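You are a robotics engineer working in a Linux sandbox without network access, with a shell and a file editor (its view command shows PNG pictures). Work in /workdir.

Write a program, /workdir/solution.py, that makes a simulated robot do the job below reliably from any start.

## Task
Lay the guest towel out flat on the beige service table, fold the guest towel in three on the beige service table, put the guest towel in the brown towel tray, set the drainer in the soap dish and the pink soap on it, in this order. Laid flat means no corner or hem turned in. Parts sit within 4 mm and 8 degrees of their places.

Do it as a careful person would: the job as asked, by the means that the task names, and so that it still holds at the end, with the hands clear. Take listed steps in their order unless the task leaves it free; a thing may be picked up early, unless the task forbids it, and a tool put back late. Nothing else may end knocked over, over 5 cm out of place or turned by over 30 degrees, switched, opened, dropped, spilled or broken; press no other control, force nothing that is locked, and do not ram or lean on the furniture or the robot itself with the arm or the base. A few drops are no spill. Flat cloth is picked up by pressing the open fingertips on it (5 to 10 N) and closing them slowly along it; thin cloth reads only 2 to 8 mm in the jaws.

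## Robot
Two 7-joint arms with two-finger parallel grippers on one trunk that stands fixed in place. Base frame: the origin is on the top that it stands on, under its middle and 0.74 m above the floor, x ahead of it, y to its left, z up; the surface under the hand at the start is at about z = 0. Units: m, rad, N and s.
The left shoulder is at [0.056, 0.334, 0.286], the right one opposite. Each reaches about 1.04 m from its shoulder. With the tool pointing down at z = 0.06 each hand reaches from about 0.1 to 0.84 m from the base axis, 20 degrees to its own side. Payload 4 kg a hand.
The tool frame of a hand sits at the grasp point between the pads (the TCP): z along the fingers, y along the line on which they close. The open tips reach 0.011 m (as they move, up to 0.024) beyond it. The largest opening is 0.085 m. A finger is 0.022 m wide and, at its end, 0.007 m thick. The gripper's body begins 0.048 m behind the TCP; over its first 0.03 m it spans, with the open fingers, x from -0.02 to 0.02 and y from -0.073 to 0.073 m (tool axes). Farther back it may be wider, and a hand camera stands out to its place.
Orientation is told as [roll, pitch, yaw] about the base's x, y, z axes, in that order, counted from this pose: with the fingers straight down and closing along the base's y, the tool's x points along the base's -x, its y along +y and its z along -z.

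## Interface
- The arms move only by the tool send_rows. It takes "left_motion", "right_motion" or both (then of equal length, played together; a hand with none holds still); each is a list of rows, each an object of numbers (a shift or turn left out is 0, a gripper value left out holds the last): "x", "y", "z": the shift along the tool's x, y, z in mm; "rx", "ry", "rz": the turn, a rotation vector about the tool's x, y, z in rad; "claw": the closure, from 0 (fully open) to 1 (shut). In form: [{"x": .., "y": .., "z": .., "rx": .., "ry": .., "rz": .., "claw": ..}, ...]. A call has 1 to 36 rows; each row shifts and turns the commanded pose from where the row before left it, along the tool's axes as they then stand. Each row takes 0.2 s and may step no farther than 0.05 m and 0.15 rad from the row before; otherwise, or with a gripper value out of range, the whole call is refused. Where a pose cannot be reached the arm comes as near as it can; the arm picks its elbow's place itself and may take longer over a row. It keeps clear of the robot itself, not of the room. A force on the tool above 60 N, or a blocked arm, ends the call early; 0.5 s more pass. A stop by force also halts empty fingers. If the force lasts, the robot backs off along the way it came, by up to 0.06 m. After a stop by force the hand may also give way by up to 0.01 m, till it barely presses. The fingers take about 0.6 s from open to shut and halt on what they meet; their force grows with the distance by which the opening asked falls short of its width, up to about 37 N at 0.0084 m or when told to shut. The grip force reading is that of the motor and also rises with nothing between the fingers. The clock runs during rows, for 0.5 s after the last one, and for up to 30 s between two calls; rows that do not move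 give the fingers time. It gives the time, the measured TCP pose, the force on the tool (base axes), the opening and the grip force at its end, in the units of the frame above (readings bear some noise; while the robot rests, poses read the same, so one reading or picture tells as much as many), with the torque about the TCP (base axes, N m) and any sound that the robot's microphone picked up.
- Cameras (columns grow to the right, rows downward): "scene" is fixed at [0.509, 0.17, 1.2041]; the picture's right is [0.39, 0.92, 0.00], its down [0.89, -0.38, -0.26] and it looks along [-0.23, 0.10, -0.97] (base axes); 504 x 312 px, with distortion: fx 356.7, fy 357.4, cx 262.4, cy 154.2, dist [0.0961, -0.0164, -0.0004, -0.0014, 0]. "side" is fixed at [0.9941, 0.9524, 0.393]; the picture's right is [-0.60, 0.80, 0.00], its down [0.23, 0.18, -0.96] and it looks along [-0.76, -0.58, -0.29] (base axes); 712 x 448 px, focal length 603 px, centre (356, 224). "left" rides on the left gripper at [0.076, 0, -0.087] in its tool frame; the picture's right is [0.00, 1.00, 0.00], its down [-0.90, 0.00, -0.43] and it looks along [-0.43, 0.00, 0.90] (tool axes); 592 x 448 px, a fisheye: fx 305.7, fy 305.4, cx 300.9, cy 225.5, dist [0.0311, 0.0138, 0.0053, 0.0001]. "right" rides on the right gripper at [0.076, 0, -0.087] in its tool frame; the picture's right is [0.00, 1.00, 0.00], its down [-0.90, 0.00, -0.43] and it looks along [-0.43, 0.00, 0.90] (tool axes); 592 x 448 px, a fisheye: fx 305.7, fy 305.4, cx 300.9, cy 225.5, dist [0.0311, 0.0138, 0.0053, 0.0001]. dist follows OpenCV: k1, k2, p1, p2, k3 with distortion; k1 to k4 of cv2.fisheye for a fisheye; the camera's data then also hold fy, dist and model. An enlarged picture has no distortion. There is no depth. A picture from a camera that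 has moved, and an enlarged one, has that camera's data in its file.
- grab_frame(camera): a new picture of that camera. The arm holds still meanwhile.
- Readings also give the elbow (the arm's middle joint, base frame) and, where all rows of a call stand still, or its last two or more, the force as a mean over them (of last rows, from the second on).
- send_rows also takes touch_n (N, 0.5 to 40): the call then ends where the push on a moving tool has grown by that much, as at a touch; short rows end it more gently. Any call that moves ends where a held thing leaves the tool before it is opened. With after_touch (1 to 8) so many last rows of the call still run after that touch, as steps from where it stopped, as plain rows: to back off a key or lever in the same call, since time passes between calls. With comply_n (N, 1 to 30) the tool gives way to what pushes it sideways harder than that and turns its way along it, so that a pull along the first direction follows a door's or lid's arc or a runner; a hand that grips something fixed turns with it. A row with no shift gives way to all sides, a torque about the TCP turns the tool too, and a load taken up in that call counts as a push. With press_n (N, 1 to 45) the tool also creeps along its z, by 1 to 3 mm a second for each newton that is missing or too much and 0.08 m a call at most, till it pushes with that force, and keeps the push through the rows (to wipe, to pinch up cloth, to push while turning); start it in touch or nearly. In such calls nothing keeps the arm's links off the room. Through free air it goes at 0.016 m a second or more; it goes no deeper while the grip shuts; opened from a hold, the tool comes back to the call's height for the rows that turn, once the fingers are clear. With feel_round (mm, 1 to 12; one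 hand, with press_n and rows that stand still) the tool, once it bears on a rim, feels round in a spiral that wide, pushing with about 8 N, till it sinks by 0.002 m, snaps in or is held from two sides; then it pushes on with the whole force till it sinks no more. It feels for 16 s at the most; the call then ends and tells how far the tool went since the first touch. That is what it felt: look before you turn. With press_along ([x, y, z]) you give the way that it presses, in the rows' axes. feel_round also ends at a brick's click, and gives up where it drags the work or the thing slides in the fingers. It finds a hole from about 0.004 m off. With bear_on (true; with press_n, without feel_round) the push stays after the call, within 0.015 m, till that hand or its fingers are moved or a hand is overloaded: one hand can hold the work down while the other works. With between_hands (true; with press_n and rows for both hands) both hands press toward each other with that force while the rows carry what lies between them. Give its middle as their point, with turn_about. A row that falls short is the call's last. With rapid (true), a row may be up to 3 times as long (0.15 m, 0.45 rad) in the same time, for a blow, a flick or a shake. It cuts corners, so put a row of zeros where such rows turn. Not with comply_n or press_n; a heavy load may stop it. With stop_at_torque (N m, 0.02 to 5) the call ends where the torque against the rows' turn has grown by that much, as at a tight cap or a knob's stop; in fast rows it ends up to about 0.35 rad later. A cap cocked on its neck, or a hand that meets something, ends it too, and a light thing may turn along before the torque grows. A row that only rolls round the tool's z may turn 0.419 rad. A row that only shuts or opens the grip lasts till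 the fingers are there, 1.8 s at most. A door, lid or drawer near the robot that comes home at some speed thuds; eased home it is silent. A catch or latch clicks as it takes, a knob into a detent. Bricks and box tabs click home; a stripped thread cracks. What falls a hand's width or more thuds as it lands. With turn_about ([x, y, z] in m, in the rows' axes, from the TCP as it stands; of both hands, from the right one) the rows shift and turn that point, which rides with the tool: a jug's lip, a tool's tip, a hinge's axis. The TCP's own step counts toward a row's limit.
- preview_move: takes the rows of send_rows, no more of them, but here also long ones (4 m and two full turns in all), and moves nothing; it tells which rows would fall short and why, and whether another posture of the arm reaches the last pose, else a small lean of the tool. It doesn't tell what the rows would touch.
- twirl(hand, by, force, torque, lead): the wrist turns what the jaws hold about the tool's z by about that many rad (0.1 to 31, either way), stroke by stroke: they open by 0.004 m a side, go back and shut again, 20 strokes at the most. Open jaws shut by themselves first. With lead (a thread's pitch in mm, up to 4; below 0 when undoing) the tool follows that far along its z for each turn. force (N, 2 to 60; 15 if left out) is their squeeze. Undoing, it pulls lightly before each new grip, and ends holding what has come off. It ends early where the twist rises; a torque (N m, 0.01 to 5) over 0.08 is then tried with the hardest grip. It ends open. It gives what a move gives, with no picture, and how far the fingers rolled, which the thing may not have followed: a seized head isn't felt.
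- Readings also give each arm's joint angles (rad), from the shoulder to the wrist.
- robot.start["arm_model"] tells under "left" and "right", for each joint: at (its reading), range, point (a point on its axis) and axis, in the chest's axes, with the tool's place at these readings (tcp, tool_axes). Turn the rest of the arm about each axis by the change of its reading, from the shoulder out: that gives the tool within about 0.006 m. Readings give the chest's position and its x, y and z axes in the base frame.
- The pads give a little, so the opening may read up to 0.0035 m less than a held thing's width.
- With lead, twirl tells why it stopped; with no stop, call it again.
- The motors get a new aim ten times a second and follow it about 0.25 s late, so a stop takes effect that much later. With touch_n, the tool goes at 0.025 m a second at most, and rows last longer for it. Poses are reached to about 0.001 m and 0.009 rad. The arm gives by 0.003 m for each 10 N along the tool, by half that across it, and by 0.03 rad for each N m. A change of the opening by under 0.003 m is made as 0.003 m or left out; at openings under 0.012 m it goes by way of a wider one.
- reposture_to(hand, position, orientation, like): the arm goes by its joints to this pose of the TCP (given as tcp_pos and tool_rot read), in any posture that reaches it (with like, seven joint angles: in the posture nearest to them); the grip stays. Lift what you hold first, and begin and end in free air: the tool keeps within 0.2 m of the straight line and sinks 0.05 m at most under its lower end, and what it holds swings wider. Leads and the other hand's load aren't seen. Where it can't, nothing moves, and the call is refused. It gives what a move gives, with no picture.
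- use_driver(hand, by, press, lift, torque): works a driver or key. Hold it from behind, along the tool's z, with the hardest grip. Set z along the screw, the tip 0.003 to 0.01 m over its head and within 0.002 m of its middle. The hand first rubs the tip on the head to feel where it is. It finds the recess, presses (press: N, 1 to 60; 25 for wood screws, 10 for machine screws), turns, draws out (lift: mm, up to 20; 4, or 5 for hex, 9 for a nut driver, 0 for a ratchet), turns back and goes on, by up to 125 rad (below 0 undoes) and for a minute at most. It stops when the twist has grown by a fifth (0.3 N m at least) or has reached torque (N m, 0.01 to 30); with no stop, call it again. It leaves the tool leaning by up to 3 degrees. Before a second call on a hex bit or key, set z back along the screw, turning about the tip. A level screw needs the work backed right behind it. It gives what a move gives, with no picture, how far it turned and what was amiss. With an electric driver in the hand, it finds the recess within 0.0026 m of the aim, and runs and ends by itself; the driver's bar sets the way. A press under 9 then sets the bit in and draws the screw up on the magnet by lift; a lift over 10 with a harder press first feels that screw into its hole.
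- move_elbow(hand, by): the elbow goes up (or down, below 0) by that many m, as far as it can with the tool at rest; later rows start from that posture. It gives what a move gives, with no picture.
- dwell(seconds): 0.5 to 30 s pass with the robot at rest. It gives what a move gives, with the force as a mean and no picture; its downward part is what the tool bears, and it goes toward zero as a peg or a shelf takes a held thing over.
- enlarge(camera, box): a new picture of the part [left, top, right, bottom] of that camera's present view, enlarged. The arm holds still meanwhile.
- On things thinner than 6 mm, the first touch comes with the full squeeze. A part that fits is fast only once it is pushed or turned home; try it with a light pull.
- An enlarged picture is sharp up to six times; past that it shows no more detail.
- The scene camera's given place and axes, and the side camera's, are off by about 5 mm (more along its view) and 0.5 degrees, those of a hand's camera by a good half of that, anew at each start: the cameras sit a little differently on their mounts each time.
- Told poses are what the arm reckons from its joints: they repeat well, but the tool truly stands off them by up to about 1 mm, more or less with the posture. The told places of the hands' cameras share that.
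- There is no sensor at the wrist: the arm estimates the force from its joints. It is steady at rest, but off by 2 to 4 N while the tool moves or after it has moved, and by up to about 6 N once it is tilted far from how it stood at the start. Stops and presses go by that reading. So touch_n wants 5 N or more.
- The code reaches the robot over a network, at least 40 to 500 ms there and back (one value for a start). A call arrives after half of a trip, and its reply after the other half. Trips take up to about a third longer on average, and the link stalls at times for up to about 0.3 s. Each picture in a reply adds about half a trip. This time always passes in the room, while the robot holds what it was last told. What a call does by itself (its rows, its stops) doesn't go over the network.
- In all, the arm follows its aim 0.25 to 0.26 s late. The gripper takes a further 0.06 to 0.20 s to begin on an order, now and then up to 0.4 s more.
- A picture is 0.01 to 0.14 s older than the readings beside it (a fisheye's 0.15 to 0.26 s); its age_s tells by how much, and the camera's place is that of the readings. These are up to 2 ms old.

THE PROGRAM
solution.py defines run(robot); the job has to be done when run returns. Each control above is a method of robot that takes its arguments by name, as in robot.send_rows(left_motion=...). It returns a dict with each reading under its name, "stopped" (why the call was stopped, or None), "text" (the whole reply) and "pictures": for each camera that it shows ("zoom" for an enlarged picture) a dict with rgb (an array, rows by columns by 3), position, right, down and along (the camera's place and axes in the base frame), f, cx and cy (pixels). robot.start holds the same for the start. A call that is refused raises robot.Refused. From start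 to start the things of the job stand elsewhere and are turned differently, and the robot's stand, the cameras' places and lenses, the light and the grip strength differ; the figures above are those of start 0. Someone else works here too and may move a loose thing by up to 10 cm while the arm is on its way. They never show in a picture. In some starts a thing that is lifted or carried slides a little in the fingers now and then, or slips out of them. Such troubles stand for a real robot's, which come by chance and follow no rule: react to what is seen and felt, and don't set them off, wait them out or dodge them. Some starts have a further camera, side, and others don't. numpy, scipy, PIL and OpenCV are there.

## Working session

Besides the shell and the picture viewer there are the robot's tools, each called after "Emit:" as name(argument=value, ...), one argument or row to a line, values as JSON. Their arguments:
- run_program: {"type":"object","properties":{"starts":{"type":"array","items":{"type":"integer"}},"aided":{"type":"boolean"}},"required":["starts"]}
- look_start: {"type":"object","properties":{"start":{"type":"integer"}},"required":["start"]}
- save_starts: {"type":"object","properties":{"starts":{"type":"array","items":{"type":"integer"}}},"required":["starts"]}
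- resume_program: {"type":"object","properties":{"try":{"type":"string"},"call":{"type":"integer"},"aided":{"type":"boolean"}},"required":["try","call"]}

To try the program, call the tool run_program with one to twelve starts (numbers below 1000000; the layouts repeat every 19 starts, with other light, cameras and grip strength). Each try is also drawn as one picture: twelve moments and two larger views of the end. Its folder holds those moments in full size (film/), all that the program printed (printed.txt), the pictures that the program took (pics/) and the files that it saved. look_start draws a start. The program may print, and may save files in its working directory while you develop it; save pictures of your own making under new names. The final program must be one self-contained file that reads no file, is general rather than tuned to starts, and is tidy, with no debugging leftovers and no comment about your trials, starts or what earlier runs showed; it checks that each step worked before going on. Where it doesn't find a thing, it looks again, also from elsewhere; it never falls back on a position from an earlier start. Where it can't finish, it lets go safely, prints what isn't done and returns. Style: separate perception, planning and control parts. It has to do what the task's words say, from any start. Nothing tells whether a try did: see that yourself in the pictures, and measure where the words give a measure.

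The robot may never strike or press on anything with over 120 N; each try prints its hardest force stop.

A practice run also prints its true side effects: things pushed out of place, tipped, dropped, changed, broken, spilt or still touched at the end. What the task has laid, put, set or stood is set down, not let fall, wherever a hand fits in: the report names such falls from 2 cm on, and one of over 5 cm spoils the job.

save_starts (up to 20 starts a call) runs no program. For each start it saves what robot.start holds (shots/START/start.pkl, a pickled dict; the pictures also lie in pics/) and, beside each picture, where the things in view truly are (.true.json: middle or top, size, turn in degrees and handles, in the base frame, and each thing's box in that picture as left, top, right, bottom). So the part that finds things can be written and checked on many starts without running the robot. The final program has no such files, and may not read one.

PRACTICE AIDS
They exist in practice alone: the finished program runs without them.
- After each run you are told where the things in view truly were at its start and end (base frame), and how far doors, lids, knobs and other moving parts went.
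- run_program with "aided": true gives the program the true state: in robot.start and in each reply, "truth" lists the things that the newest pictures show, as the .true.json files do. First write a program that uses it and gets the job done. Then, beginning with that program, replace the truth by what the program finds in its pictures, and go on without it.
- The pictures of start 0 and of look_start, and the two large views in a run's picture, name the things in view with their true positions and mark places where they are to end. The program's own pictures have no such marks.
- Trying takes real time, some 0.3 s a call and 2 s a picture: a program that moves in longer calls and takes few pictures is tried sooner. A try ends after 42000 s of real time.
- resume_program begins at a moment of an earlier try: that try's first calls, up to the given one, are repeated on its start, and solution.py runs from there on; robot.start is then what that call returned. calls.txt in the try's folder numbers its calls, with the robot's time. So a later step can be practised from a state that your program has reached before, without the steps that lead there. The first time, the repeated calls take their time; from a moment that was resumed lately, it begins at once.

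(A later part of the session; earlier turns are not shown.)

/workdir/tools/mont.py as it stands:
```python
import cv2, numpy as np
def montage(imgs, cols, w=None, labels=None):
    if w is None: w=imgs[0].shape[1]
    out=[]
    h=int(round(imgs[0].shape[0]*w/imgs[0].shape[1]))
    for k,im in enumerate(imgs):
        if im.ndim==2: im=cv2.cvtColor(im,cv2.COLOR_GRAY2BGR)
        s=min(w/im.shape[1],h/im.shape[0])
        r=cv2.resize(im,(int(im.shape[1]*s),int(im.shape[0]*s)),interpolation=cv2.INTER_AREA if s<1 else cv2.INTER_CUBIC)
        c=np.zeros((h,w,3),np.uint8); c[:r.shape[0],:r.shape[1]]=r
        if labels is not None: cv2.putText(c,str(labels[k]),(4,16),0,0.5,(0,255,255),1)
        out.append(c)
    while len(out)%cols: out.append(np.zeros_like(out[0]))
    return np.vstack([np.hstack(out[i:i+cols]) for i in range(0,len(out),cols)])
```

```bash
cd /workdir; ls -la . src dev tools runs; cat src/00_head.py
```

```text
.:
total 56
drwxr-xr-x 10 agent agent  4096 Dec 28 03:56 .
drwxr-xr-x 22 root  root   4096 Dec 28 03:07 ..
drwxr-xr-x  2 agent agent  4096 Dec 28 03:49 dev
drwxr-xr-x  2 agent agent  4096 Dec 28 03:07 pics
drwxr-xr-x 14 agent agent  4096 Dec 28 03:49 runs
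drwxr-xr-x 21 agent agent  4096 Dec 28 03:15 shots
-rw-r--r--  1 agent agent 12460 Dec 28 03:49 solution.py
drwxr-xr-x  2 agent agent  4096 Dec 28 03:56 src
drwxr-xr-x  3 agent agent  4096 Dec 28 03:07 start0
drwxr-xr-x  2 agent agent  4096 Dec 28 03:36 tools
drwxr-xr-x  2 agent agent  4096 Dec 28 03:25 view

dev:
total 56
drwxr-xr-x  2 agent agent 4096 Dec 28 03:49 .
drwxr-xr-x 10 agent agent 4096 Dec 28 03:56 ..
-rw-r--r--  1 agent agent 4979 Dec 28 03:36 base.py
-rw-r--r--  1 agent agent 5616 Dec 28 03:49 base2.py
-rw-r--r--  1 agent agent 1213 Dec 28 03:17 e1.py
-rw-r--r--  1 agent agent  970 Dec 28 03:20 e2.py
-rw-r--r--  1 agent agent  520 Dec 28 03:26 e3.py
-rw-r--r--  1 agent agent  631 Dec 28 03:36 e4.py
-rw-r--r--  1 agent agent  559 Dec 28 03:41 e5.py
-rw-r--r--  1 agent agent 1938 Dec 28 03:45 e6.py
-rw-r--r--  1 agent agent 1865 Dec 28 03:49 e7.py
-rw-r--r--  1 agent agent 1663 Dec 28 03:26 kin.py

runs:
total 56
drwxr-xr-x 14 agent agent 4096 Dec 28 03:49 .
drwxr-xr-x 10 agent agent 4096 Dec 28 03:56 ..
drwxr-xr-x  3 agent agent 4096 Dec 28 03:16 002_start1
drwxr-xr-x  4 agent agent 4096 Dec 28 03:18 003_start1
drwxr-xr-x  4 agent agent 4096 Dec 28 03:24 004_start1
drwxr-xr-x  4 agent agent 4096 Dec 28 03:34 005_start1
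drwxr-xr-x  4 agent agent 4096 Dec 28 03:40 006_start1
drwxr-xr-x  4 agent agent 4096 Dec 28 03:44 007_start1
drwxr-xr-x  4 agent agent 4096 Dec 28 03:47 008_start1
drwxr-xr-x  4 agent agent 4096 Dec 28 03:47 008_start2
drwxr-xr-x  4 agent agent 4096 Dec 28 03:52 009_start1
drwxr-xr-x  4 agent agent 4096 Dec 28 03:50 009_start16
drwxr-xr-x  4 agent agent 4096 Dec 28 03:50 009_start3
drwxr-xr-x  4 agent agent 4096 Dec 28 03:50 009_start7

src:
total 36
drwxr-xr-x  2 agent agent 4096 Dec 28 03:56 .
drwxr-xr-x 10 agent agent 4096 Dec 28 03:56 ..
-rw-r--r--  1 agent agent 4729 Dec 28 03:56 00_head.py
-rw-r--r--  1 agent agent 9890 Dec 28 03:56 20_kinematics.py
-rw-r--r--  1 agent agent 5815 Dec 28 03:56 30_control.py

tools:
total 20
drwxr-xr-x  2 agent agent 4096 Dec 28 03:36 .
drwxr-xr-x 10 agent agent 4096 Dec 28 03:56 ..
-rw-r--r--  1 agent agent  749 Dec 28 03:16 mont.py
-rw-r--r--  1 agent agent  538 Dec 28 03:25 pics.py
-rw-r--r--  1 agent agent 1322 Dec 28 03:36 top.py
"""Lay out, fold and stow the guest towel, then stack the drainer and the soap in the dish.

Parts: geometry, perception (pictures to places), planning (places to hand paths),
control (hand paths to robot calls) and the job, which runs and checks the steps.
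Units are m, rad and N, in the base frame.
"""
import itertools
import math
from dataclasses import dataclass, replace

import cv2
import numpy as np
from scipy import ndimage, optimize
from scipy.spatial import ConvexHull
from scipy.spatial.transform import Rotation

HANDS = ("left", "right")
BASES = {"left": np.array([0.06, 0.33]), "right": np.array([0.06, -0.33])}
OPEN = 0.085

# Length, width and height of the things.
TOWEL_LENGTH, TOWEL_WIDTH = 0.40, 0.30
SIZES = {
    "tub": (0.26, 0.135, 0.065),
    "towel tray": (0.35, 0.23, 0.022),
    "soap tray": (0.26, 0.14, 0.012),
    "dish": (0.11, 0.07, 0.016),
    "drainer": (0.097, 0.057, 0.02),
    "soap": (0.066, 0.042, 0.022),
}
TRAY_FLOOR = 0.004


class Setback(Exception):
    """A step did not go as planned; the job looks again and tries anew."""


# ======================================================================================
# Geometry
# ======================================================================================

# A hand's pose is a vector: place, yaw, lean and the gap between the pads. The lean is the
# level direction towards which the fingers point, scaled by their angle from straight down.
XY, Z, YAW, LEAN, GAP = slice(0, 2), 2, 3, slice(4, 6), 6
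FINGERS_DOWN = np.diag([-1.0, 1.0, -1.0])


def heading(angle):
    return np.stack([np.cos(angle), np.sin(angle)], -1)


def bearing(vector):
    return np.arctan2(vector[..., 1], vector[..., 0])


def norm(vector):
    return np.linalg.norm(vector, axis=-1)


def unit(vector):
    return vector / np.maximum(norm(vector), 1e-9)[..., None]


def normal(vector):
    return np.stack([-vector[..., 1], vector[..., 0]], -1)


def cross(a, b):
    return a[..., 0] * b[..., 1] - a[..., 1] * b[..., 0]


def nearest_turn(angle, reference, period=math.pi):
    """The angle, shifted by whole periods to lie nearest to the reference."""
    return angle + period * np.round((reference - angle) / period)


def at_height(xy, z):
    xy = np.asarray(xy, float)
    return np.stack(np.broadcast_arrays(xy[..., 0], xy[..., 1], z), -1)


def turn_matrices(rotation_vectors):
    flat = Rotation.from_rotvec(np.reshape(rotation_vectors, (-1, 3))).as_matrix()
    return flat.reshape(np.shape(rotation_vectors)[:-1] + (3, 3))


def pose(xy, z, yaw, gap, lean=(0.0, 0.0)):
    xy, lean = np.asarray(xy, float), np.asarray(lean, float)
    parts = xy[..., 0], xy[..., 1], z, yaw, lean[..., 0], lean[..., 1], gap
    return np.stack(np.broadcast_arrays(*parts), -1).astype(float)


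def altered(poses, shift=(0.0, 0.0), rise=0.0, turn=0.0, z=None, gap=None):
    """A copy of the poses, shifted and turned, or with another height or gap."""
    return pose(poses[..., XY] + shift, poses[..., Z] + rise if z is None else z,
                poses[..., YAW] + turn, poses[..., GAP] if gap is None else gap, poses[..., LEAN])


def tool_axes(poses):
    """The tool's x, y and z axes, as columns."""
    lean = turn_matrices(at_height(-normal(poses[..., LEAN]), 0.0))
    return lean @ turn_matrices(poses[..., YAW, None] * [0, 0, 1]) @ FINGERS_DOWN


def tip_reach(gap):
    """How far the fingertips stand beyond the TCP; they swing on links as they open."""
    return np.sqrt(0.05715 ** 2 - (gap / 2 - 0.0053) ** 2) - 0.0324


@dataclass(frozen=True)
class Box:
    """An upright box; its length lies along the angle."""
    centre: np.ndarray
    angle: float
    length: float
    width: float
    top: float = 0.0

    def world(self, local):
        along = heading(self.angle)
        return self.centre + np.asarray(local) @ np.array([along, normal(along)])

    def local(self, xy):
        along = heading(self.angle)
        return (np.asarray(xy)[..., :2] - self.centre) @ np.array([along, normal(along)]).T

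    def corners(self, margin=0.0):
        half = np.array([self.length, self.width]) / 2 + margin
        return self.world(half * [(1, 1), (-1, 1), (-1, -1), (1, -1)])

    def distance(self, xy):
        """Level distance from the outline, below zero inside."""
        out = np.abs(self.local(xy)) - (self.length / 2, self.width / 2)
        return norm(np.maximum(out, 0)) + np.minimum(out.max(-1), 0)


def ring(corners, step=0.02):
    """Points all along the sides of a polygon."""
    corners = np.asarray(corners, float)
    sides = zip(corners, np.roll(corners, -1, 0))
    return np.vstack([np.linspace(a, b, max(1, math.ceil(norm(b - a) / step)), endpoint=False)
                      for a, b in sides])
```

```bash
cd /workdir; cat src/20_kinematics.py; cat src/30_control.py
```

```text
# ======================================================================================
# Planning: the robot's body
# ======================================================================================

SHOULDER_HEIGHT, UPPER_ARM, FOREARM, WRIST_TO_TCP = 0.286, 0.421, 0.314, 0.31
CAMERA_PLACE = np.array([0.076, 0.0, -0.087])
CAMERA_AXES = np.array([[0.0, 1.0, 0.0], [-0.903, 0.0, -0.43], [-0.43, 0.0, 0.903]])

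# Balls that cover a hand (tool frame): x, y, share of the gap added to y, z and radius.
FINGER_BALLS = [(0, 0.004, 0.5, 0.010, 0.012), (0, 0.008, 0.5, -0.012, 0.015),
                (0, 0.030, 0.25, -0.040, 0.022), (0, 0.048, 0, -0.068, 0.025),
                (0.055, 0.025, 0, -0.170, 0.030)]
HAND_BALLS = np.array(
    [(x, side * y, side * share, z, r) for x, y, share, z, r in FINGER_BALLS for side in (1, -1)]
    + [(0.076, 0, 0, -0.100, 0.026), (-0.045, 0, 0, -0.100, 0.028), (0, 0, 0, -0.085, 0.040),
       (0, 0, 0, -0.130, 0.045), (0, 0, 0, -0.180, 0.048), (0, 0, 0, -0.240, 0.055),
       (0, 0, 0, -0.310, 0.060)])
FINGER_COUNT, HAND_COUNT = 4, len(HAND_BALLS)
FOREARM_SHARES, UPPER_ARM_SHARES = np.array([0.25, 0.5, 0.75]), np.linspace(0, 0.8, 5)
BALL_RADII = np.r_[HAND_BALLS[:, 4], [0.055] * 3, [0.067] * 5]

# Balls that cover the arms' columns and the leaning pole between them: x, y, z and radius.
FIXED_BALLS = np.array(
    [(*base, z, r) for base in BASES.values()
     for z, r in ((0.03, 0.052), (0.09, 0.052), (0.15, 0.052), (0.22, 0.06), (0.286, 0.067))]
    + [(0, 0, 0.03, 0.05), (0.025, 0, 0.09, 0.04), (-0.05, 0, 0.1, 0.045)]
    + [(-0.27 * rise, 0, 0.1 + rise, 0.03) for rise in np.arange(0.04, 0.9, 0.05)])


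def other(hand):
    return HANDS[1 - HANDS.index(hand)]


def easy_yaw(hand, xy):
    """The yaw that centres the wrist in its range: the camera faces away from the shoulder."""
    return bearing(np.asarray(xy) - BASES[hand]) + math.pi


def least_lean(hand, xy, z, towards=None):
    """The smallest lean that lets the arm reach a place with its joints off their ends.

    The fingers lean along the line `towards`, or else along the line from the shoulder.
    """
    offset = np.asarray(xy, float) - BASES[hand]
    towards = unit(offset) if towards is None else towards + 0 * offset
    tilts = np.arange(25) // 2 * 0.1 * (-1.0) ** np.arange(25)
    level, down = np.sin(tilts)[:, None] * towards[..., None, :], np.cos(tilts)
    wrist = offset[..., None, :] - WRIST_TO_TCP * level
    out, up = norm(wrist), np.asarray(z)[..., None] + WRIST_TO_TCP * down - SHOULDER_HEIGHT
    span = np.hypot(out, up)
    bend = (span ** 2 - UPPER_ARM ** 2 + FOREARM ** 2) / (2 * span * FOREARM)
    forearm = np.arctan2(up, out) - np.arccos(np.clip(bend, -1, 1))
    straightness = np.cos(forearm) * (unit(wrist) * level).sum(-1) - np.sin(forearm) * down
    fine = (span > 0.275) & (span < 0.70) & (out > 0.13) & (straightness > math.cos(1.8))
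    return tilts[fine.argmax(-1)][..., None] * towards


def air_pose(hand, xy, z, yaw, gap):
    return pose(xy, z, yaw, gap, least_lean(hand, xy, z))


def ball_gaps(centres, radii, other_centres, other_radii):
    """Surface distances between two sets of balls, for a batch of placements."""
    squares = ((centres ** 2).sum(-1)[..., None] + (other_centres ** 2).sum(-1)[..., None, :]
               - 2 * centres @ np.swapaxes(other_centres, -1, -2))
    return np.sqrt(np.maximum(squares, 0)) - radii[:, None] - other_radii


class Arm:
    """One arm's kinematics, for a batch of postures at a time."""

    def __init__(self, start, hand):
        model, chest = start["arm_model"][hand], np.array(start["chest position"])
        self.zero, self.limits = np.array(model["at"]), np.array(model["range"])
        self.points, self.axes = np.array(model["point"]) + chest, unit(np.array(model["axis"]))
        self.tcp, self.tool = np.array(model["tcp"]) + chest, np.array(model["tool_axes"]).T
        self.spins = np.cross(self.axes[:, None], -np.eye(3))

    def forward(self, joints):
        """The TCP, the tool's axes, and a point on and the axis of each joint."""
        angles = (joints - self.zero)[..., None, None]
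        turns = np.eye(3) + np.sin(angles) * self.spins + (1 - np.cos(angles)) * (self.spins @ self.spins)
        frame, point = turns[:, 0], np.broadcast_to(self.points[0], (len(joints), 3))
        points, axes = [point], [frame @ self.axes[0]]
        for i in range(1, 7):
            point = point + frame @ (self.points[i] - self.points[i - 1])
            frame = frame @ turns[:, i]
            points.append(point)
            axes.append(frame @ self.axes[i])
        tcp = point + frame @ (self.tcp - self.points[6])
        return tcp, frame @ self.tool, np.stack(points, 1), np.stack(axes, 1)

    def follow(self, joints, poses, rounds=2):
        """Step to the poses by the least joint motion, as the robot does; also the miss."""
        goal = tool_axes(poses)
        for _ in range(rounds):
            tcp, frame, points, axes = self.forward(joints)
            twist = np.cross(frame, goal, axis=1).sum(-1) / 2
            error = np.hstack([poses[:, :3] - tcp, 0.3 * twist])
            columns = np.concatenate([np.cross(axes, tcp[:, None] - points), 0.3 * axes], -1)
            gram = np.swapaxes(columns, 1, 2) @ columns + 2e-5 * np.eye(6)
            joints = joints + np.clip((columns @ np.linalg.solve(gram, error[..., None]))[..., 0], -0.7, 0.7)
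        return joints, norm(error)

    def balls(self, joints, gaps):
        tcp, frame, points, _ = self.forward(joints)
        local = np.tile(HAND_BALLS[:, [0, 1, 3]], (len(joints), 1, 1))
        local[..., 1] += HAND_BALLS[:, 2] * np.reshape(gaps, (-1, 1))
        shoulder, elbow, wrist = points[:, 1:2], points[:, 3:4], points[:, 5:6]
        return np.hstack([tcp[:, None] + local @ np.swapaxes(frame, 1, 2),
                          wrist + FOREARM_SHARES[:, None] * (elbow - wrist),
                          elbow + UPPER_ARM_SHARES[:, None] * (shoulder - elbow)])


def stage(**paths):
    """Waypoints for one or both hands, as arrays of candidates by waypoints by pose."""
    return {hand: np.stack(np.broadcast_arrays(*[np.atleast_2d(p) for p in path]), 1)
            for hand, path in paths.items()}


def rows_between(start, end, step=0.045, turn=0.14):
    change = end - start
    return np.maximum(norm(change[..., :3]) / step, 1.05 * norm(change[..., 3:6]) / turn)


class Rehearsal:
    """Plays candidate paths on the arm models and rates them for reach, room and time."""

    def __init__(self, arms, joints, poses, solids, count):
        self.arms, self.solids = arms, solids
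        self.joints = {h: np.tile(joints[h], (count, 1)) for h in HANDS}
        self.poses = {h: np.tile(poses[h], (count, 1)) for h in HANDS}
        self.balls = {h: arms[h].balls(self.joints[h], self.poses[h][:, GAP]) for h in HANDS}
        self.alive = np.arange(count)
        self.strain, self.rows = np.zeros(count), np.zeros(count)
        self.excuse = np.minimum(self._room(HANDS)[0] - 0.003, 0)

    def _room(self, hands):
        """The least room to the things on the table, and to the table and the robot."""
        things = [np.full(len(self.alive), 1.0)]
        robot = [ball_gaps(self.balls["left"], BALL_RADII, self.balls["right"], BALL_RADII).min((1, 2))]
        for hand in hands:
            balls, radii = self.balls[hand][:, :HAND_COUNT + 3], BALL_RADII[:HAND_COUNT + 3]
            robot.append(ball_gaps(balls, radii, FIXED_BALLS[:, :3], FIXED_BALLS[:, 3]).min((1, 2)))
            robot.append((balls[..., 2] - radii)[:, FINGER_COUNT:].min(1) + 0.01)
            if (balls[..., 2] - radii).min() < 0.1:
                for box in self.solids:
                    away = np.hypot(np.maximum(box.distance(balls), 0), np.maximum(balls[..., 2] - box.top, 0))
                    things.append((away - radii).min(1))
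        return np.min(things, 0), np.min(robot, 0)

    def _step(self, poses):
        fine, strain = np.ones(len(self.alive), bool), np.zeros(len(self.alive))
        for hand, target in poses.items():
            arm = self.arms[hand]
            joints, miss = arm.follow(self.joints[hand], target)
            slack = np.minimum(joints - arm.limits[:, 0], arm.limits[:, 1] - joints).min(1)
            slack = np.minimum(slack, joints[:, 3] - 0.25)
            fine &= (miss < 0.025) & (slack > 0.03)
            strain += np.maximum(1 - slack / 0.2, 0) ** 2 + 0.15 * joints[:, 2] ** 2
            self.joints[hand], self.poses[hand] = joints, target
            self.balls[hand] = arm.balls(joints, target[:, GAP])
        things, robot = self._room(poses)
        strain += np.maximum(1 - things / 0.015, 0) ** 2 + 2 * np.maximum(1 - robot / 0.04, 0) ** 2
        self.strain = np.maximum(self.strain, strain)
        return fine & (things > self.excuse) & (robot > 0)

    def play(self, paths):
        """Play one stage; the candidates that fail in it drop out."""
        for k in range(max(path.shape[1] for path in paths.values())):
            if not len(self.alive):
                return
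            starts = dict(self.poses)
            ends = {h: path[self.alive % len(path), min(k, path.shape[1] - 1)] for h, path in paths.items()}
            rows = np.max([rows_between(starts[h], ends[h]) for h in ends], 0)
            steps, fine = max(1, math.ceil(rows.max() / 1.3)), np.ones(len(self.alive), bool)
            for i in range(1, steps + 1):
                fine &= self._step({h: starts[h] + (ends[h] - starts[h]) * i / steps for h in ends})
            self.rows += rows
            for name in ("alive", "strain", "rows", "excuse"):
                setattr(self, name, getattr(self, name)[fine])
            for state in (self.joints, self.poses, self.balls):
                state.update({h: state[h][fine] for h in HANDS})

    def costs(self):
        return self.strain + 0.01 * self.rows


# ======================================================================================
# Control
# ======================================================================================

class Hands:
    """Drives the hands through poses and checks that they arrive."""

    def __init__(self, robot):
        self.robot, self.reading = robot, robot.start
        self.aim = {}
        for hand in HANDS:
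            wrist = self.joints(hand)[6] * (1 if hand == "right" else -1)
            self.aim[hand] = self.measured(hand, easy_yaw(hand, self.place(hand)[XY]) + wrist)

    def place(self, hand):
        return np.array(self.reading[hand + "_tcp_pos"])

    def joints(self, hand):
        return np.array(self.reading[hand + "_joint angles"])

    def opening(self, hand):
        return self.reading[hand + "_opening"]

    def push(self, hand):
        """The upward force on the tool."""
        return self.reading[hand + "_wrist_force"][2]

    def measured(self, hand, near_yaw):
        turn = Rotation.from_euler("xyz", self.reading[hand + "_tool_rot"]).as_matrix()
        lean = unit(-turn[:2, 2]) * math.acos(min(1.0, turn[2, 2]))
        upright = turn_matrices(at_height(normal(lean), 0.0)) @ turn
        yaw = nearest_turn(bearing(upright[:2, 0]), near_yaw, 2 * math.pi)
        gap = 0.0 if self.reading[hand + "_grasp_force"] > 15 else min(self.opening(hand), OPEN)
        return pose(self.place(hand)[XY], self.place(hand)[Z], yaw, gap, lean)

    def _call(self, name, **arguments):
        try:
            reply = getattr(self.robot, name)(**arguments)
        except self.robot.Refused as refusal:
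            raise Setback(f"{name} was refused: {refusal}") from None
        if "left_tcp_pos" in reply:
            self.reading = reply
        return reply

    def _take_measured(self, hands):
        for hand in hands:
            self.aim[hand] = altered(self.measured(hand, self.aim[hand][YAW]), gap=self.aim[hand][GAP])

    def _send(self, rows, **options):
        motions = {}
        for hand, poses in rows.items():
            motions[hand + "_motion"] = []
            for end in poses:
                axes = tool_axes(self.aim[hand])
                shift = 1000 * axes.T @ (end - self.aim[hand])[:3]
                turn = Rotation.from_matrix(axes.T @ tool_axes(end)).as_rotvec()
                row = dict(zip(("x", "y", "z", "rx", "ry", "rz"), map(float, np.r_[shift, turn])))
                if abs(end[GAP] - self.aim[hand][GAP]) > 1e-6:
                    row["claw"] = float(np.clip(1 - end[GAP] / OPEN, 0, 1))
                motions[hand + "_motion"].append(row)
                self.aim[hand] = end
        try:
            return self._call("send_rows", **motions, **options)
        except Setback:
            self._take_measured(rows)
            raise

    def _rows(self, paths, step):
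        paths = {hand: np.atleast_2d(path) for hand, path in paths.items()}
        rows, starts = {hand: [] for hand in paths}, self.aim
        for k in range(max(map(len, paths.values()))):
            ends = {hand: path[min(k, len(path) - 1)] for hand, path in paths.items()}
            count = max(1, math.ceil(max(rows_between(starts[h], ends[h], step) for h in ends) - 1e-6))
            for hand in ends:
                rows[hand] += list(np.linspace(starts[hand], ends[hand], count + 1)[1:])
            starts = ends
        return rows

    def move(self, paths, step=0.045):
        """Pass through each hand's waypoints, both hands in step."""
        rows = self._rows(paths, step)
        for first in range(0, max(map(len, rows.values())), 36):
            reply = self._send({hand: poses[first:first + 36] for hand, poses in rows.items()})
            short = any(norm(self.aim[h][:3] - self.place(h)) > 0.015 for h in rows)
            if reply["stopped"] or short or "out of reach" in reply["text"]:
                for hand in HANDS:
                    self.aim[hand] = self.measured(hand, self.aim[hand][YAW])
                raise Setback(reply["stopped"] or "a hand fell short")

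    def touch_down(self, floors, force=6.0):
        """Lower the hands towards the given heights; tell whether a touch ended it."""
        paths = {hand: altered(self.aim[hand], z=z) for hand, z in floors.items()}
        reply = self._send({h: poses[:36] for h, poses in self._rows(paths, 0.005).items()}, touch_n=force)
        if reply["stopped"]:
            for hand in floors:
                self.aim[hand] = altered(self.aim[hand], z=self.place(hand)[Z])
        return bool(reply["stopped"])

    def press(self, paths, force=6.0):
        """Play the waypoints while the fingertips keep pressing down."""
        reply = self._send(self._rows(paths, 0.045), press_n=force, press_along=[0, 0, 1])
        self._take_measured(paths)
        if reply["stopped"]:
            raise Setback(reply["stopped"])

    def set_gap(self, gaps):
        self.move({hand: altered(self.aim[hand], gap=gap) for hand, gap in gaps.items()})

    def reposture(self, hand, target, joints):
        angles = Rotation.from_matrix(tool_axes(target) @ FINGERS_DOWN).as_euler("xyz")
        reply = self._call("reposture_to", hand=hand, position=target[:3].tolist(),
                           orientation=angles.tolist(), like=list(map(float, joints)))
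        self.aim[hand] = altered(target, gap=self.aim[hand][GAP])
        if reply["stopped"] or norm(target[:3] - self.place(hand)) > 0.015:
            self._take_measured([hand])
            raise Setback(reply["stopped"] or "the arm did not reach its posture")

    def picture(self, camera):
        return self._call("grab_frame", camera=camera)["pictures"][camera]

    def enlargement(self, camera, box):
        return self._call("enlarge", camera=camera, box=[int(v) for v in box])["pictures"]["zoom"]
```

```bash
cd /workdir; cat dev/base.py dev/base2.py; cat dev/e7.py; cat tools/top.py tools/pics.py; nproc; free -g
```

```text
import math, time, pickle
import cv2
import numpy as np
from scipy.spatial.transform import Rotation as Rot

DOWN = np.diag([-1.0, 1.0, -1.0])

def rot(yaw=0.0, pitch=0.0, roll=0.0):
    return Rot.from_euler('xyz', [roll, pitch, yaw]).as_matrix() @ DOWN

class View:
    def __init__(s, p):
        s.rgb = np.asarray(p['rgb']); s.pos = np.array(p['position'], float)
        A = np.array([p['right'], p['down'], p['along']], float)
        u, _, vt = np.linalg.svd(A); s.R = u @ vt
        s.fx = p['f']; s.fy = p.get('fy', p['f']); s.cx = p['cx']; s.cy = p['cy']
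        s.model = p.get('model'); s.dist = np.array(p.get('dist', [0]*5), float)
    def project(s, P):
        P = np.asarray(P, float); c = (P - s.pos) @ s.R.T
        x, y, z = c[..., 0], c[..., 1], c[..., 2]
        if s.model == 'fisheye':
            r = np.hypot(x, y) + 1e-12; th = np.arctan2(r, z); t2 = th*th; k = s.dist
            d = th*(1+t2*(k[0]+t2*(k[1]+t2*(k[2]+t2*k[3]))))/r
            u, v = x*d, y*d
        else:
            z = np.maximum(z, 1e-6); u, v = x/z, y/z
            if s.model:
                k1, k2, p1, p2, k3 = s.dist; r2 = np.minimum(u*u+v*v, 3); g = 1+r2*(k1+r2*(k2+r2*k3))
                u, v = u*g+2*p1*u*v+p2*(r2+2*u*u), v*g+p1*(r2+2*v*v)+2*p2*u*v
        return np.stack([s.fx*u+s.cx, s.fy*v+s.cy], -1)

class Rig:
    def __init__(s, robot):
        s.r = robot; s.last = robot.start; s.truth = robot.start.get('truth'); s.n = 0
    def note(s, rep, what=''):
        if 'left_tcp_pos' in rep: s.last = rep
        if rep.get('truth'): s.truth = rep['truth']
        s.n += 1
        return rep
    def pos(s, h): return np.array(s.last[h+'_tcp_pos'], float)
    def R(s, h):
        r = s.last[h+'_tool_rot']; return rot(r[2], r[1], r[0])
    def thing(s, name):
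        T = s.truth['things'] if isinstance(s.truth, dict) else s.truth
        for t in T:
            if t['name'] == name: return t
    def show(s, tag=''):
        L = s.last
        print(f"[{s.n}] {tag} t={L['t']} stop={L.get('stopped')} wall={time.time()-T0:.0f}")
        for h in ('left', 'right'):
            print('   ', h, L[h+'_tcp_pos'], L[h+'_tool_rot'], 'F', L[h+'_wrist_force'], 'open', L[h+'_opening'], 'g', L[h+'_grasp_force'], 'q', L[h+'_joint angles'])
    def rows(s, h, path):
        p, R = s.pos(h), s.R(h); out = []
        for q, Q, c in path:
            d = R.T @ (np.asarray(q) - p) * 1000; w = Rot.from_matrix(R.T @ Q).as_rotvec()
            row = dict(x=d[0], y=d[1], z=d[2], rx=w[0], ry=w[1], rz=w[2])
            if c is not None: row['claw'] = c
            out.append({k: float(v) for k, v in row.items()}); p, R = np.asarray(q), Q
        return out
    def play(s, paths, **kw):
        n = max(len(p) for p in paths.values())
        paths = {h: p + [p[-1]]*(n-len(p)) for h, p in paths.items()}
        for i in range(0, n, 36):
            rep = s.note(s.r.send_rows(**{h+'_motion': s.rows(h, p[i:i+36]) for h, p in paths.items()}, **kw))
            if rep.get('stopped'): break
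        return rep
    def go(s, step=0.045, turn=0.14, **t):
        kw = {k: t.pop(k) for k in list(t) if k not in ('left', 'right')}
        # each hand: list of waypoints (pos, R or None, claw or None)
        t = {h: (w if isinstance(w, list) else [w]) for h, w in t.items()}
        cur = {h: (s.pos(h), s.R(h)) for h in t}; paths = {h: [] for h in t}
        for k in range(max(len(w) for w in t.values())):
            seg = {}; n = 1
            for h, W in t.items():
                w = W[min(k, len(W)-1)]; w = tuple(w) + (None,)*(3-len(w))
                p0, R0 = cur[h]; p1 = p0 if w[0] is None else np.array(w[0], float); R1 = R0 if w[1] is None else w[1]
                rv = Rot.from_matrix(R1 @ R0.T).as_rotvec()
                n = max(n, math.ceil(np.linalg.norm(p1-p0)/step), math.ceil(np.linalg.norm(rv)/turn))
                seg[h] = (p0, R0, p1, rv, w[2]); cur[h] = (p1, R1)
            for h, (p0, R0, p1, rv, c) in seg.items():
                for i in range(1, n+1):
                    paths[h].append((p0+(p1-p0)*i/n, Rot.from_rotvec(rv*i/n).as_matrix() @ R0, c))
        return s.play(paths, **kw)
    def grab(s, cam):
        return s.note(s.r.grab_frame(camera=cam))
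T0 = time.time()
def towel(g, tag=''):
    t = g.thing('guest towel')
    if t is None: print('   no towel truth'); return None
    C = np.array(t['own_corners'])
    print('   towel', tag, t['centre'], C.tolist(), 'open', t['lies_open'], 'top', t['top_z'], 'sides', np.round(np.linalg.norm(C-np.roll(C,-1,0),axis=1),3), {k:v for k,v in t.items() if k not in ('name','centre','corners','own_corners','lies_open','top_z','box')})
    return C
def claw(w): return float(np.clip(1-w/0.085,0,1))
def lean(az, tilt, yaw):
    return Rot.from_rotvec(tilt*np.array([math.sin(az), -math.cos(az), 0])).as_matrix() @ rot(yaw)
Z = np.array([0,0,1.])
def ext(w): return 0.0245 - (56.9 - math.sqrt(57.15**2 - (w*500-5.3)**2))/1000
def vec(a): return np.array([math.cos(a), math.sin(a), 0])
PI = math.pi
def P(xy, z, yaw, w=0.085, lean=(0,0)):
    return np.array([xy[0], xy[1], z, yaw, lean[0], lean[1], w], float)
def frame(s):
    return Rot.from_rotvec([s[5], -s[4], 0]).as_matrix() @ rot(s[3])
def u2(a): return np.array([math.cos(a), math.sin(a)])
def ang(v): return math.atan2(v[1], v[0])
def near(a, ref, period=PI): return a + period*round((ref-a)/period)
SH = {'left': np.array([0.06,0.33]), 'right': np.array([0.06,-0.33])}
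def natural(h, xy): return ang(np.asarray(xy)[:2]-SH[h]) + PI
class Short(Exception): pass
class Ctl(Rig):
    def __init__(s, robot):
        super().__init__(robot); s.aim = {}
        for h in SH: s.sync(h, first=True)
    def sync(s, h, first=False):
        R = s.R(h); z = R[:,2]; t = math.acos(np.clip(-z[2],-1,1)); d = z[:2]/max(1e-9,np.linalg.norm(z[:2]))*t
        Y = Rot.from_rotvec([d[1], -d[0], 0]).as_matrix().T @ R @ DOWN
        q7 = s.last[h+'_joint angles'][6]
        ref = natural(h, s.pos(h)) + (q7 if h=='right' else -q7) if first else s.aim[h][3]
        w = (0.0 if s.last[h+'_grasp_force'] > 10 else s.last[h+'_opening']) if first else s.aim[h][6]
        s.aim[h] = np.r_[s.pos(h), near(math.atan2(Y[1,0],Y[0,0]), ref, 2*PI), d, min(w,0.085)]
    def mv(s, step=0.045, turn=0.14, check=True, **t):
        kw = {k: t.pop(k) for k in list(t) if k not in SH}
        t = {h: (w if isinstance(w, list) else [w]) for h, w in t.items()}
        cur = dict(s.aim); path = {h: [] for h in t}
        for k in range(max(map(len, t.values()))):
            to = {h: W[min(k,len(W)-1)] for h, W in t.items()}
            n = max(max(1, math.ceil(np.linalg.norm((to[h]-cur[h])[:3])/step), math.ceil(np.linalg.norm((to[h]-cur[h])[3:6])*1.05/turn)) for h in t)
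            for h in t:
                path[h] += [cur[h]+(to[h]-cur[h])*i/n for i in range(1,n+1)]; cur[h] = to[h]
        for i in range(0, len(path[h]), 36):
            rows = {}
            for h in t:
                a = s.aim[h]; rows[h+'_motion'] = []
                for b in path[h][i:i+36]:
                    R = frame(a); d = R.T@(b-a)[:3]*1000; w = Rot.from_matrix(R.T@frame(b)).as_rotvec()
                    row = dict(zip(('x','y','z','rx','ry','rz'), map(float, [*d,*w])))
                    if abs(b[6]-a[6]) > 1e-6: row['claw'] = claw(b[6])
                    rows[h+'_motion'].append(row); a = b
                s.aim[h] = a
            rep = s.note(s.r.send_rows(**rows, **kw))
            if kw.get('touch_n') or kw.get('press_n'):
                for h in t:
                    s.aim[h] = s.aim[h].copy(); s.aim[h][:3] = s.pos(h)
                if rep['stopped']: break
            elif check and (rep['stopped'] or any(np.linalg.norm(s.aim[h][:3]-s.pos(h)) > 0.012 for h in t)):
                s.show('SHORT'); print(rep['text']); raise Short()
        return rep
    def up(s, h, dz=0, z=None, w=None, d=(0,0)):
        a = s.aim[h].copy(); a[2] = a[2]+dz if z is None else z; a[:2] += d
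        if w is not None: a[6] = w
        return a
    def look(s, cam):
        return View(s.grab(cam)['pictures'][cam])
    def home(s):
        for h, p, sg in (('right',(0.42,-0.3,0.33),1), ('left',(0.42,0.3,0.33),-1)):
            az = natural(h,p)-PI; a = P(p, p[2], az+PI, lean=0.3*u2(az))
            s.note(s.r.reposture_to(hand=h, position=list(p), orientation=[float(x) for x in Rot.from_matrix(frame(a)@DOWN).as_euler('xyz')], like=[az*sg,-0.08,0,1.9,0,1.0,0]))
            s.aim[h] = a
    def pinch(s, hands, press=6):
        s.mv(**{h: s.up(h, z=0.012) for h in hands}, touch_n=6, step=0.006); s.show('touch')
        s.mv(**{h: [s.up(h, w=s.aim[h][6]/2), s.up(h, w=0)] for h in hands}, press_n=press); s.show('pinch')

def teal(rgb):
    f = cv2.GaussianBlur(rgb.astype(np.float32), (0,0), 0.7); r, g, b = f[...,0], f[...,1], f[...,2]
    return np.where((b-g) < 0.5*(g-r), (g-r)/(g+r+12), 0).astype(np.float32)
RES = 0.001; ORG = np.array([-0.1,-0.7])
def outline(v, z=0.005, at=None):
    X, Y = np.meshgrid(ORG[0]+RES*np.arange(1000), ORG[1]+RES*np.arange(1300))
    uv = v.project(np.stack([X,Y,np.full_like(X,z)],-1)).astype(np.float32)
    m = (cv2.remap(teal(v.rgb), uv[...,0], uv[...,1], cv2.INTER_LINEAR) > 0.11).astype(np.uint8)
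    m = cv2.morphologyEx(m, cv2.MORPH_OPEN, np.ones((5,5),np.uint8))
    cs = cv2.findContours(m, cv2.RETR_EXTERNAL, cv2.CHAIN_APPROX_NONE)[0]
    c = max(cs, key=cv2.contourArea)[:,0].astype(float)*RES + ORG
    from scipy.ndimage import gaussian_filter1d
    c = gaussian_filter1d(c, 1.5, axis=0, mode='wrap'); c = np.vstack([c,c[:1]])
    d = np.r_[0, np.cumsum(np.linalg.norm(np.diff(c,axis=0),axis=1))]; t = np.arange(0,d[-1],0.001)
    c = np.c_[np.interp(t,d,c[:,0]), np.interp(t,d,c[:,1])]
    if np.sum(c[:,0]*np.roll(c[:,1],-1)-c[:,1]*np.roll(c[:,0],-1)) < 0: c = c[::-1]
    return c
def cross(a,b): return a[...,0]*b[...,1]-a[...,1]*b[...,0]
def tips(c, k=25):
    a = c-np.roll(c,k,0); b = np.roll(c,-k,0)-c; turn = np.arctan2(cross(a,b), (a*b).sum(1)); out = []
    from scipy.ndimage import maximum_filter1d
    for i in np.nonzero((turn > 0.6) & (turn == maximum_filter1d(turn, 41, mode='wrap')))[0]:
        e = []
        for sg in (1,-1):
            q = c[(i+sg*np.arange(8,45)) % len(c)]; m = q.mean(0); d = np.linalg.svd(q-m)[2][0]; d *= np.sign(d@(m-c[i])); e.append((m,d))
        (m1,d1),(m2,d2) = e
        tip = m1 + d1*cross(m2-m1,d2)/cross(d1,d2)
        if np.linalg.norm(tip-c[i]) > 0.012: tip = c[i]
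        out.append(dict(tip=tip, d1=d1, d2=d2, angle=math.degrees(math.acos(d1@d2))))
    return out
def say(T):
    for t in T: print('     tip', t['tip'].round(3), round(t['angle']))
def run(robot):
    g = Ctl(robot); g.home()
    tub = g.thing('laundry tub'); c = np.array(tub['centre'][:2]); a = math.radians(tub['yaw']-90); u, v = u2(a), u2(a+PI/2)
    p = c - 0.09*u + 0.02*v; yaw = near(a, natural('left',p))
    g.mv(left=[P(p,0.15,yaw,0.045), P(p,0.065,yaw,0.045)], right=P((0.45,-0.35),0.33,PI+0.8)); g.look('left')
    g.pinch(['left'])
    g.mv(left=[g.up('left',z=0.2), P(p+[0.03,0],0.57,yaw,0,(0.4,0)), P((0.58,-0.1),0.55,PI-0.5,0,(0.5,-0.4))]); g.show('high'); towel(g)
    g.mv(left=[P((0.58,-0.1),0.45,PI-0.5,0,(0.4,-0.3)), P((0.22,-0.08),0.08,PI-0.5,0), P((0.17,-0.08),0.05,PI-0.5,0)], step=0.04)
    g.mv(right=P((0.45,-0.2),0.36,PI+PI/2-0.2,lean=(0,0.1))); o = outline(g.look('right')); T = tips(o); say(T); towel(g); g.grab('side')
    Pp = g.aim['left'][:2]; C = max(T, key=lambda t: np.linalg.norm(t['tip']-Pp)); b = C['d1']+C['d2']; b /= np.linalg.norm(b)
    p = C['tip']+0.014*b; yaw = near(ang(b)+PI/2, natural('right',p))
    g.mv(right=[P(p,0.12,yaw,0.05), P(p,0.038,yaw,0.05)]); g.pinch(['right'])
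    span = np.linalg.norm(p-Pp) - 0.012; print('span', span)
    d = u2(math.radians(-35)); n = u2(math.radians(55)); r = np.array([0.56,-0.275]); l = r - span*d
    yl = g.aim['left'][3] - 0.5; yr = yaw - 0.5
    g.mv(left=[g.up('left',z=0.15), P(l+0.18*n,0.32,yl,0)], right=[g.up('right',z=0.15), P(r+0.18*n,0.32,yr,0)]); g.show('diag'); g.grab('side'); towel(g)
    g.mv(left=[P(l+0.18*n,0.27,yl,0), P(l+0.03*n,0.07,yl,0), P(l,0.05,yl,0)], right=[P(r+0.18*n,0.27,yr,0), P(r+0.03*n,0.06,yr,0), P(r,0.036,yr,0)], step=0.04); g.show('laid')
    g.mv(left=g.up('left',w=0.04), right=g.up('right',w=0.04))
    g.mv(left=[g.up('left',z=0.12), P((0.35,0.15),0.33,PI-0.5)], right=[g.up('right',z=0.12), P((0.42,-0.15),0.4,PI+0.3,lean=(0.15,0))])
    o = outline(g.look('right')); T = tips(o); say(T); towel(g); g.grab('side')
import sys,glob,os,json; sys.path.insert(0,'/workdir/dev'); sys.path.insert(0,'/workdir/tools')
from base import *; from mont import montage
def load(f):
    p=json.load(open(f[:-4]+'.json')); p['rgb']=cv2.imread(f)[:,:,::-1]; return View(p)
def rund(n): return sorted(glob.glob(f'/workdir/runs/{int(n):03d}_*'))[0]
def top(v,box,z=0.004,res=0.001,grid=True):
    x0,x1,y0,y1=box
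    X,Y=np.meshgrid(np.arange(x1,x0,-res),np.arange(y1,y0,-res),indexing='ij')
    uv=v.project(np.stack([X,Y,np.full_like(X,z)],-1)).astype(np.float32)
    im=cv2.remap(np.ascontiguousarray(v.rgb[:,:,::-1]),uv[...,0],uv[...,1],cv2.INTER_CUBIC)
    if grid:
        for x in np.arange(np.ceil(x0*10)/10,x1,0.1):
            for y in np.arange(np.ceil(y0*10)/10,y1,0.1):
                c=(int(round((y1-y)/res)),int(round((x1-x)/res))); cv2.drawMarker(im,c,(0,0,255),cv2.MARKER_CROSS,7)
                cv2.putText(im,f'{x:.1f},{y:.1f}',(c[0]+2,c[1]-3),0,0.3,(0,0,200),1)
    return im
if __name__=='__main__':
    d=rund(sys.argv[1]); box=[float(a) for a in sys.argv[2].split(',')]
    F=[f for p in sys.argv[3:] for f in sorted(glob.glob(d+'/pics/'+p+'*.png'))]
    ims=[top(load(f),box) for f in F]
    cv2.imwrite('/workdir/view/m.jpg',montage(ims,min(len(ims),max(1,1900//ims[0].shape[1])),None,[os.path.basename(f) for f in F]),[1,90])
import sys,glob,os; sys.path.insert(0,os.path.dirname(__file__))
from mont import *
# usage: pics.py run cols width [glob ...]
d=sorted(glob.glob(f'runs/{int(sys.argv[1]):03d}_*'))[0] if sys.argv[1].isdigit() else sys.argv[1]
pats=sys.argv[4:] or ['pics/*.png']
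F=[f for p in pats for f in sorted(glob.glob(d+'/'+p)) if not os.path.basename(f).startswith('000_') or len(sys.argv)>4]
cv2.imwrite('view/m.jpg',montage([cv2.imread(f) for f in F],int(sys.argv[2]),int(sys.argv[3]),[os.path.basename(f)[:-4] for f in F]),[1,88])
print(len(F))
2
               total        used        free      shared  buff/cache   available
Mem:               3           0           3           0           0           3
Swap:              0           0           0
```

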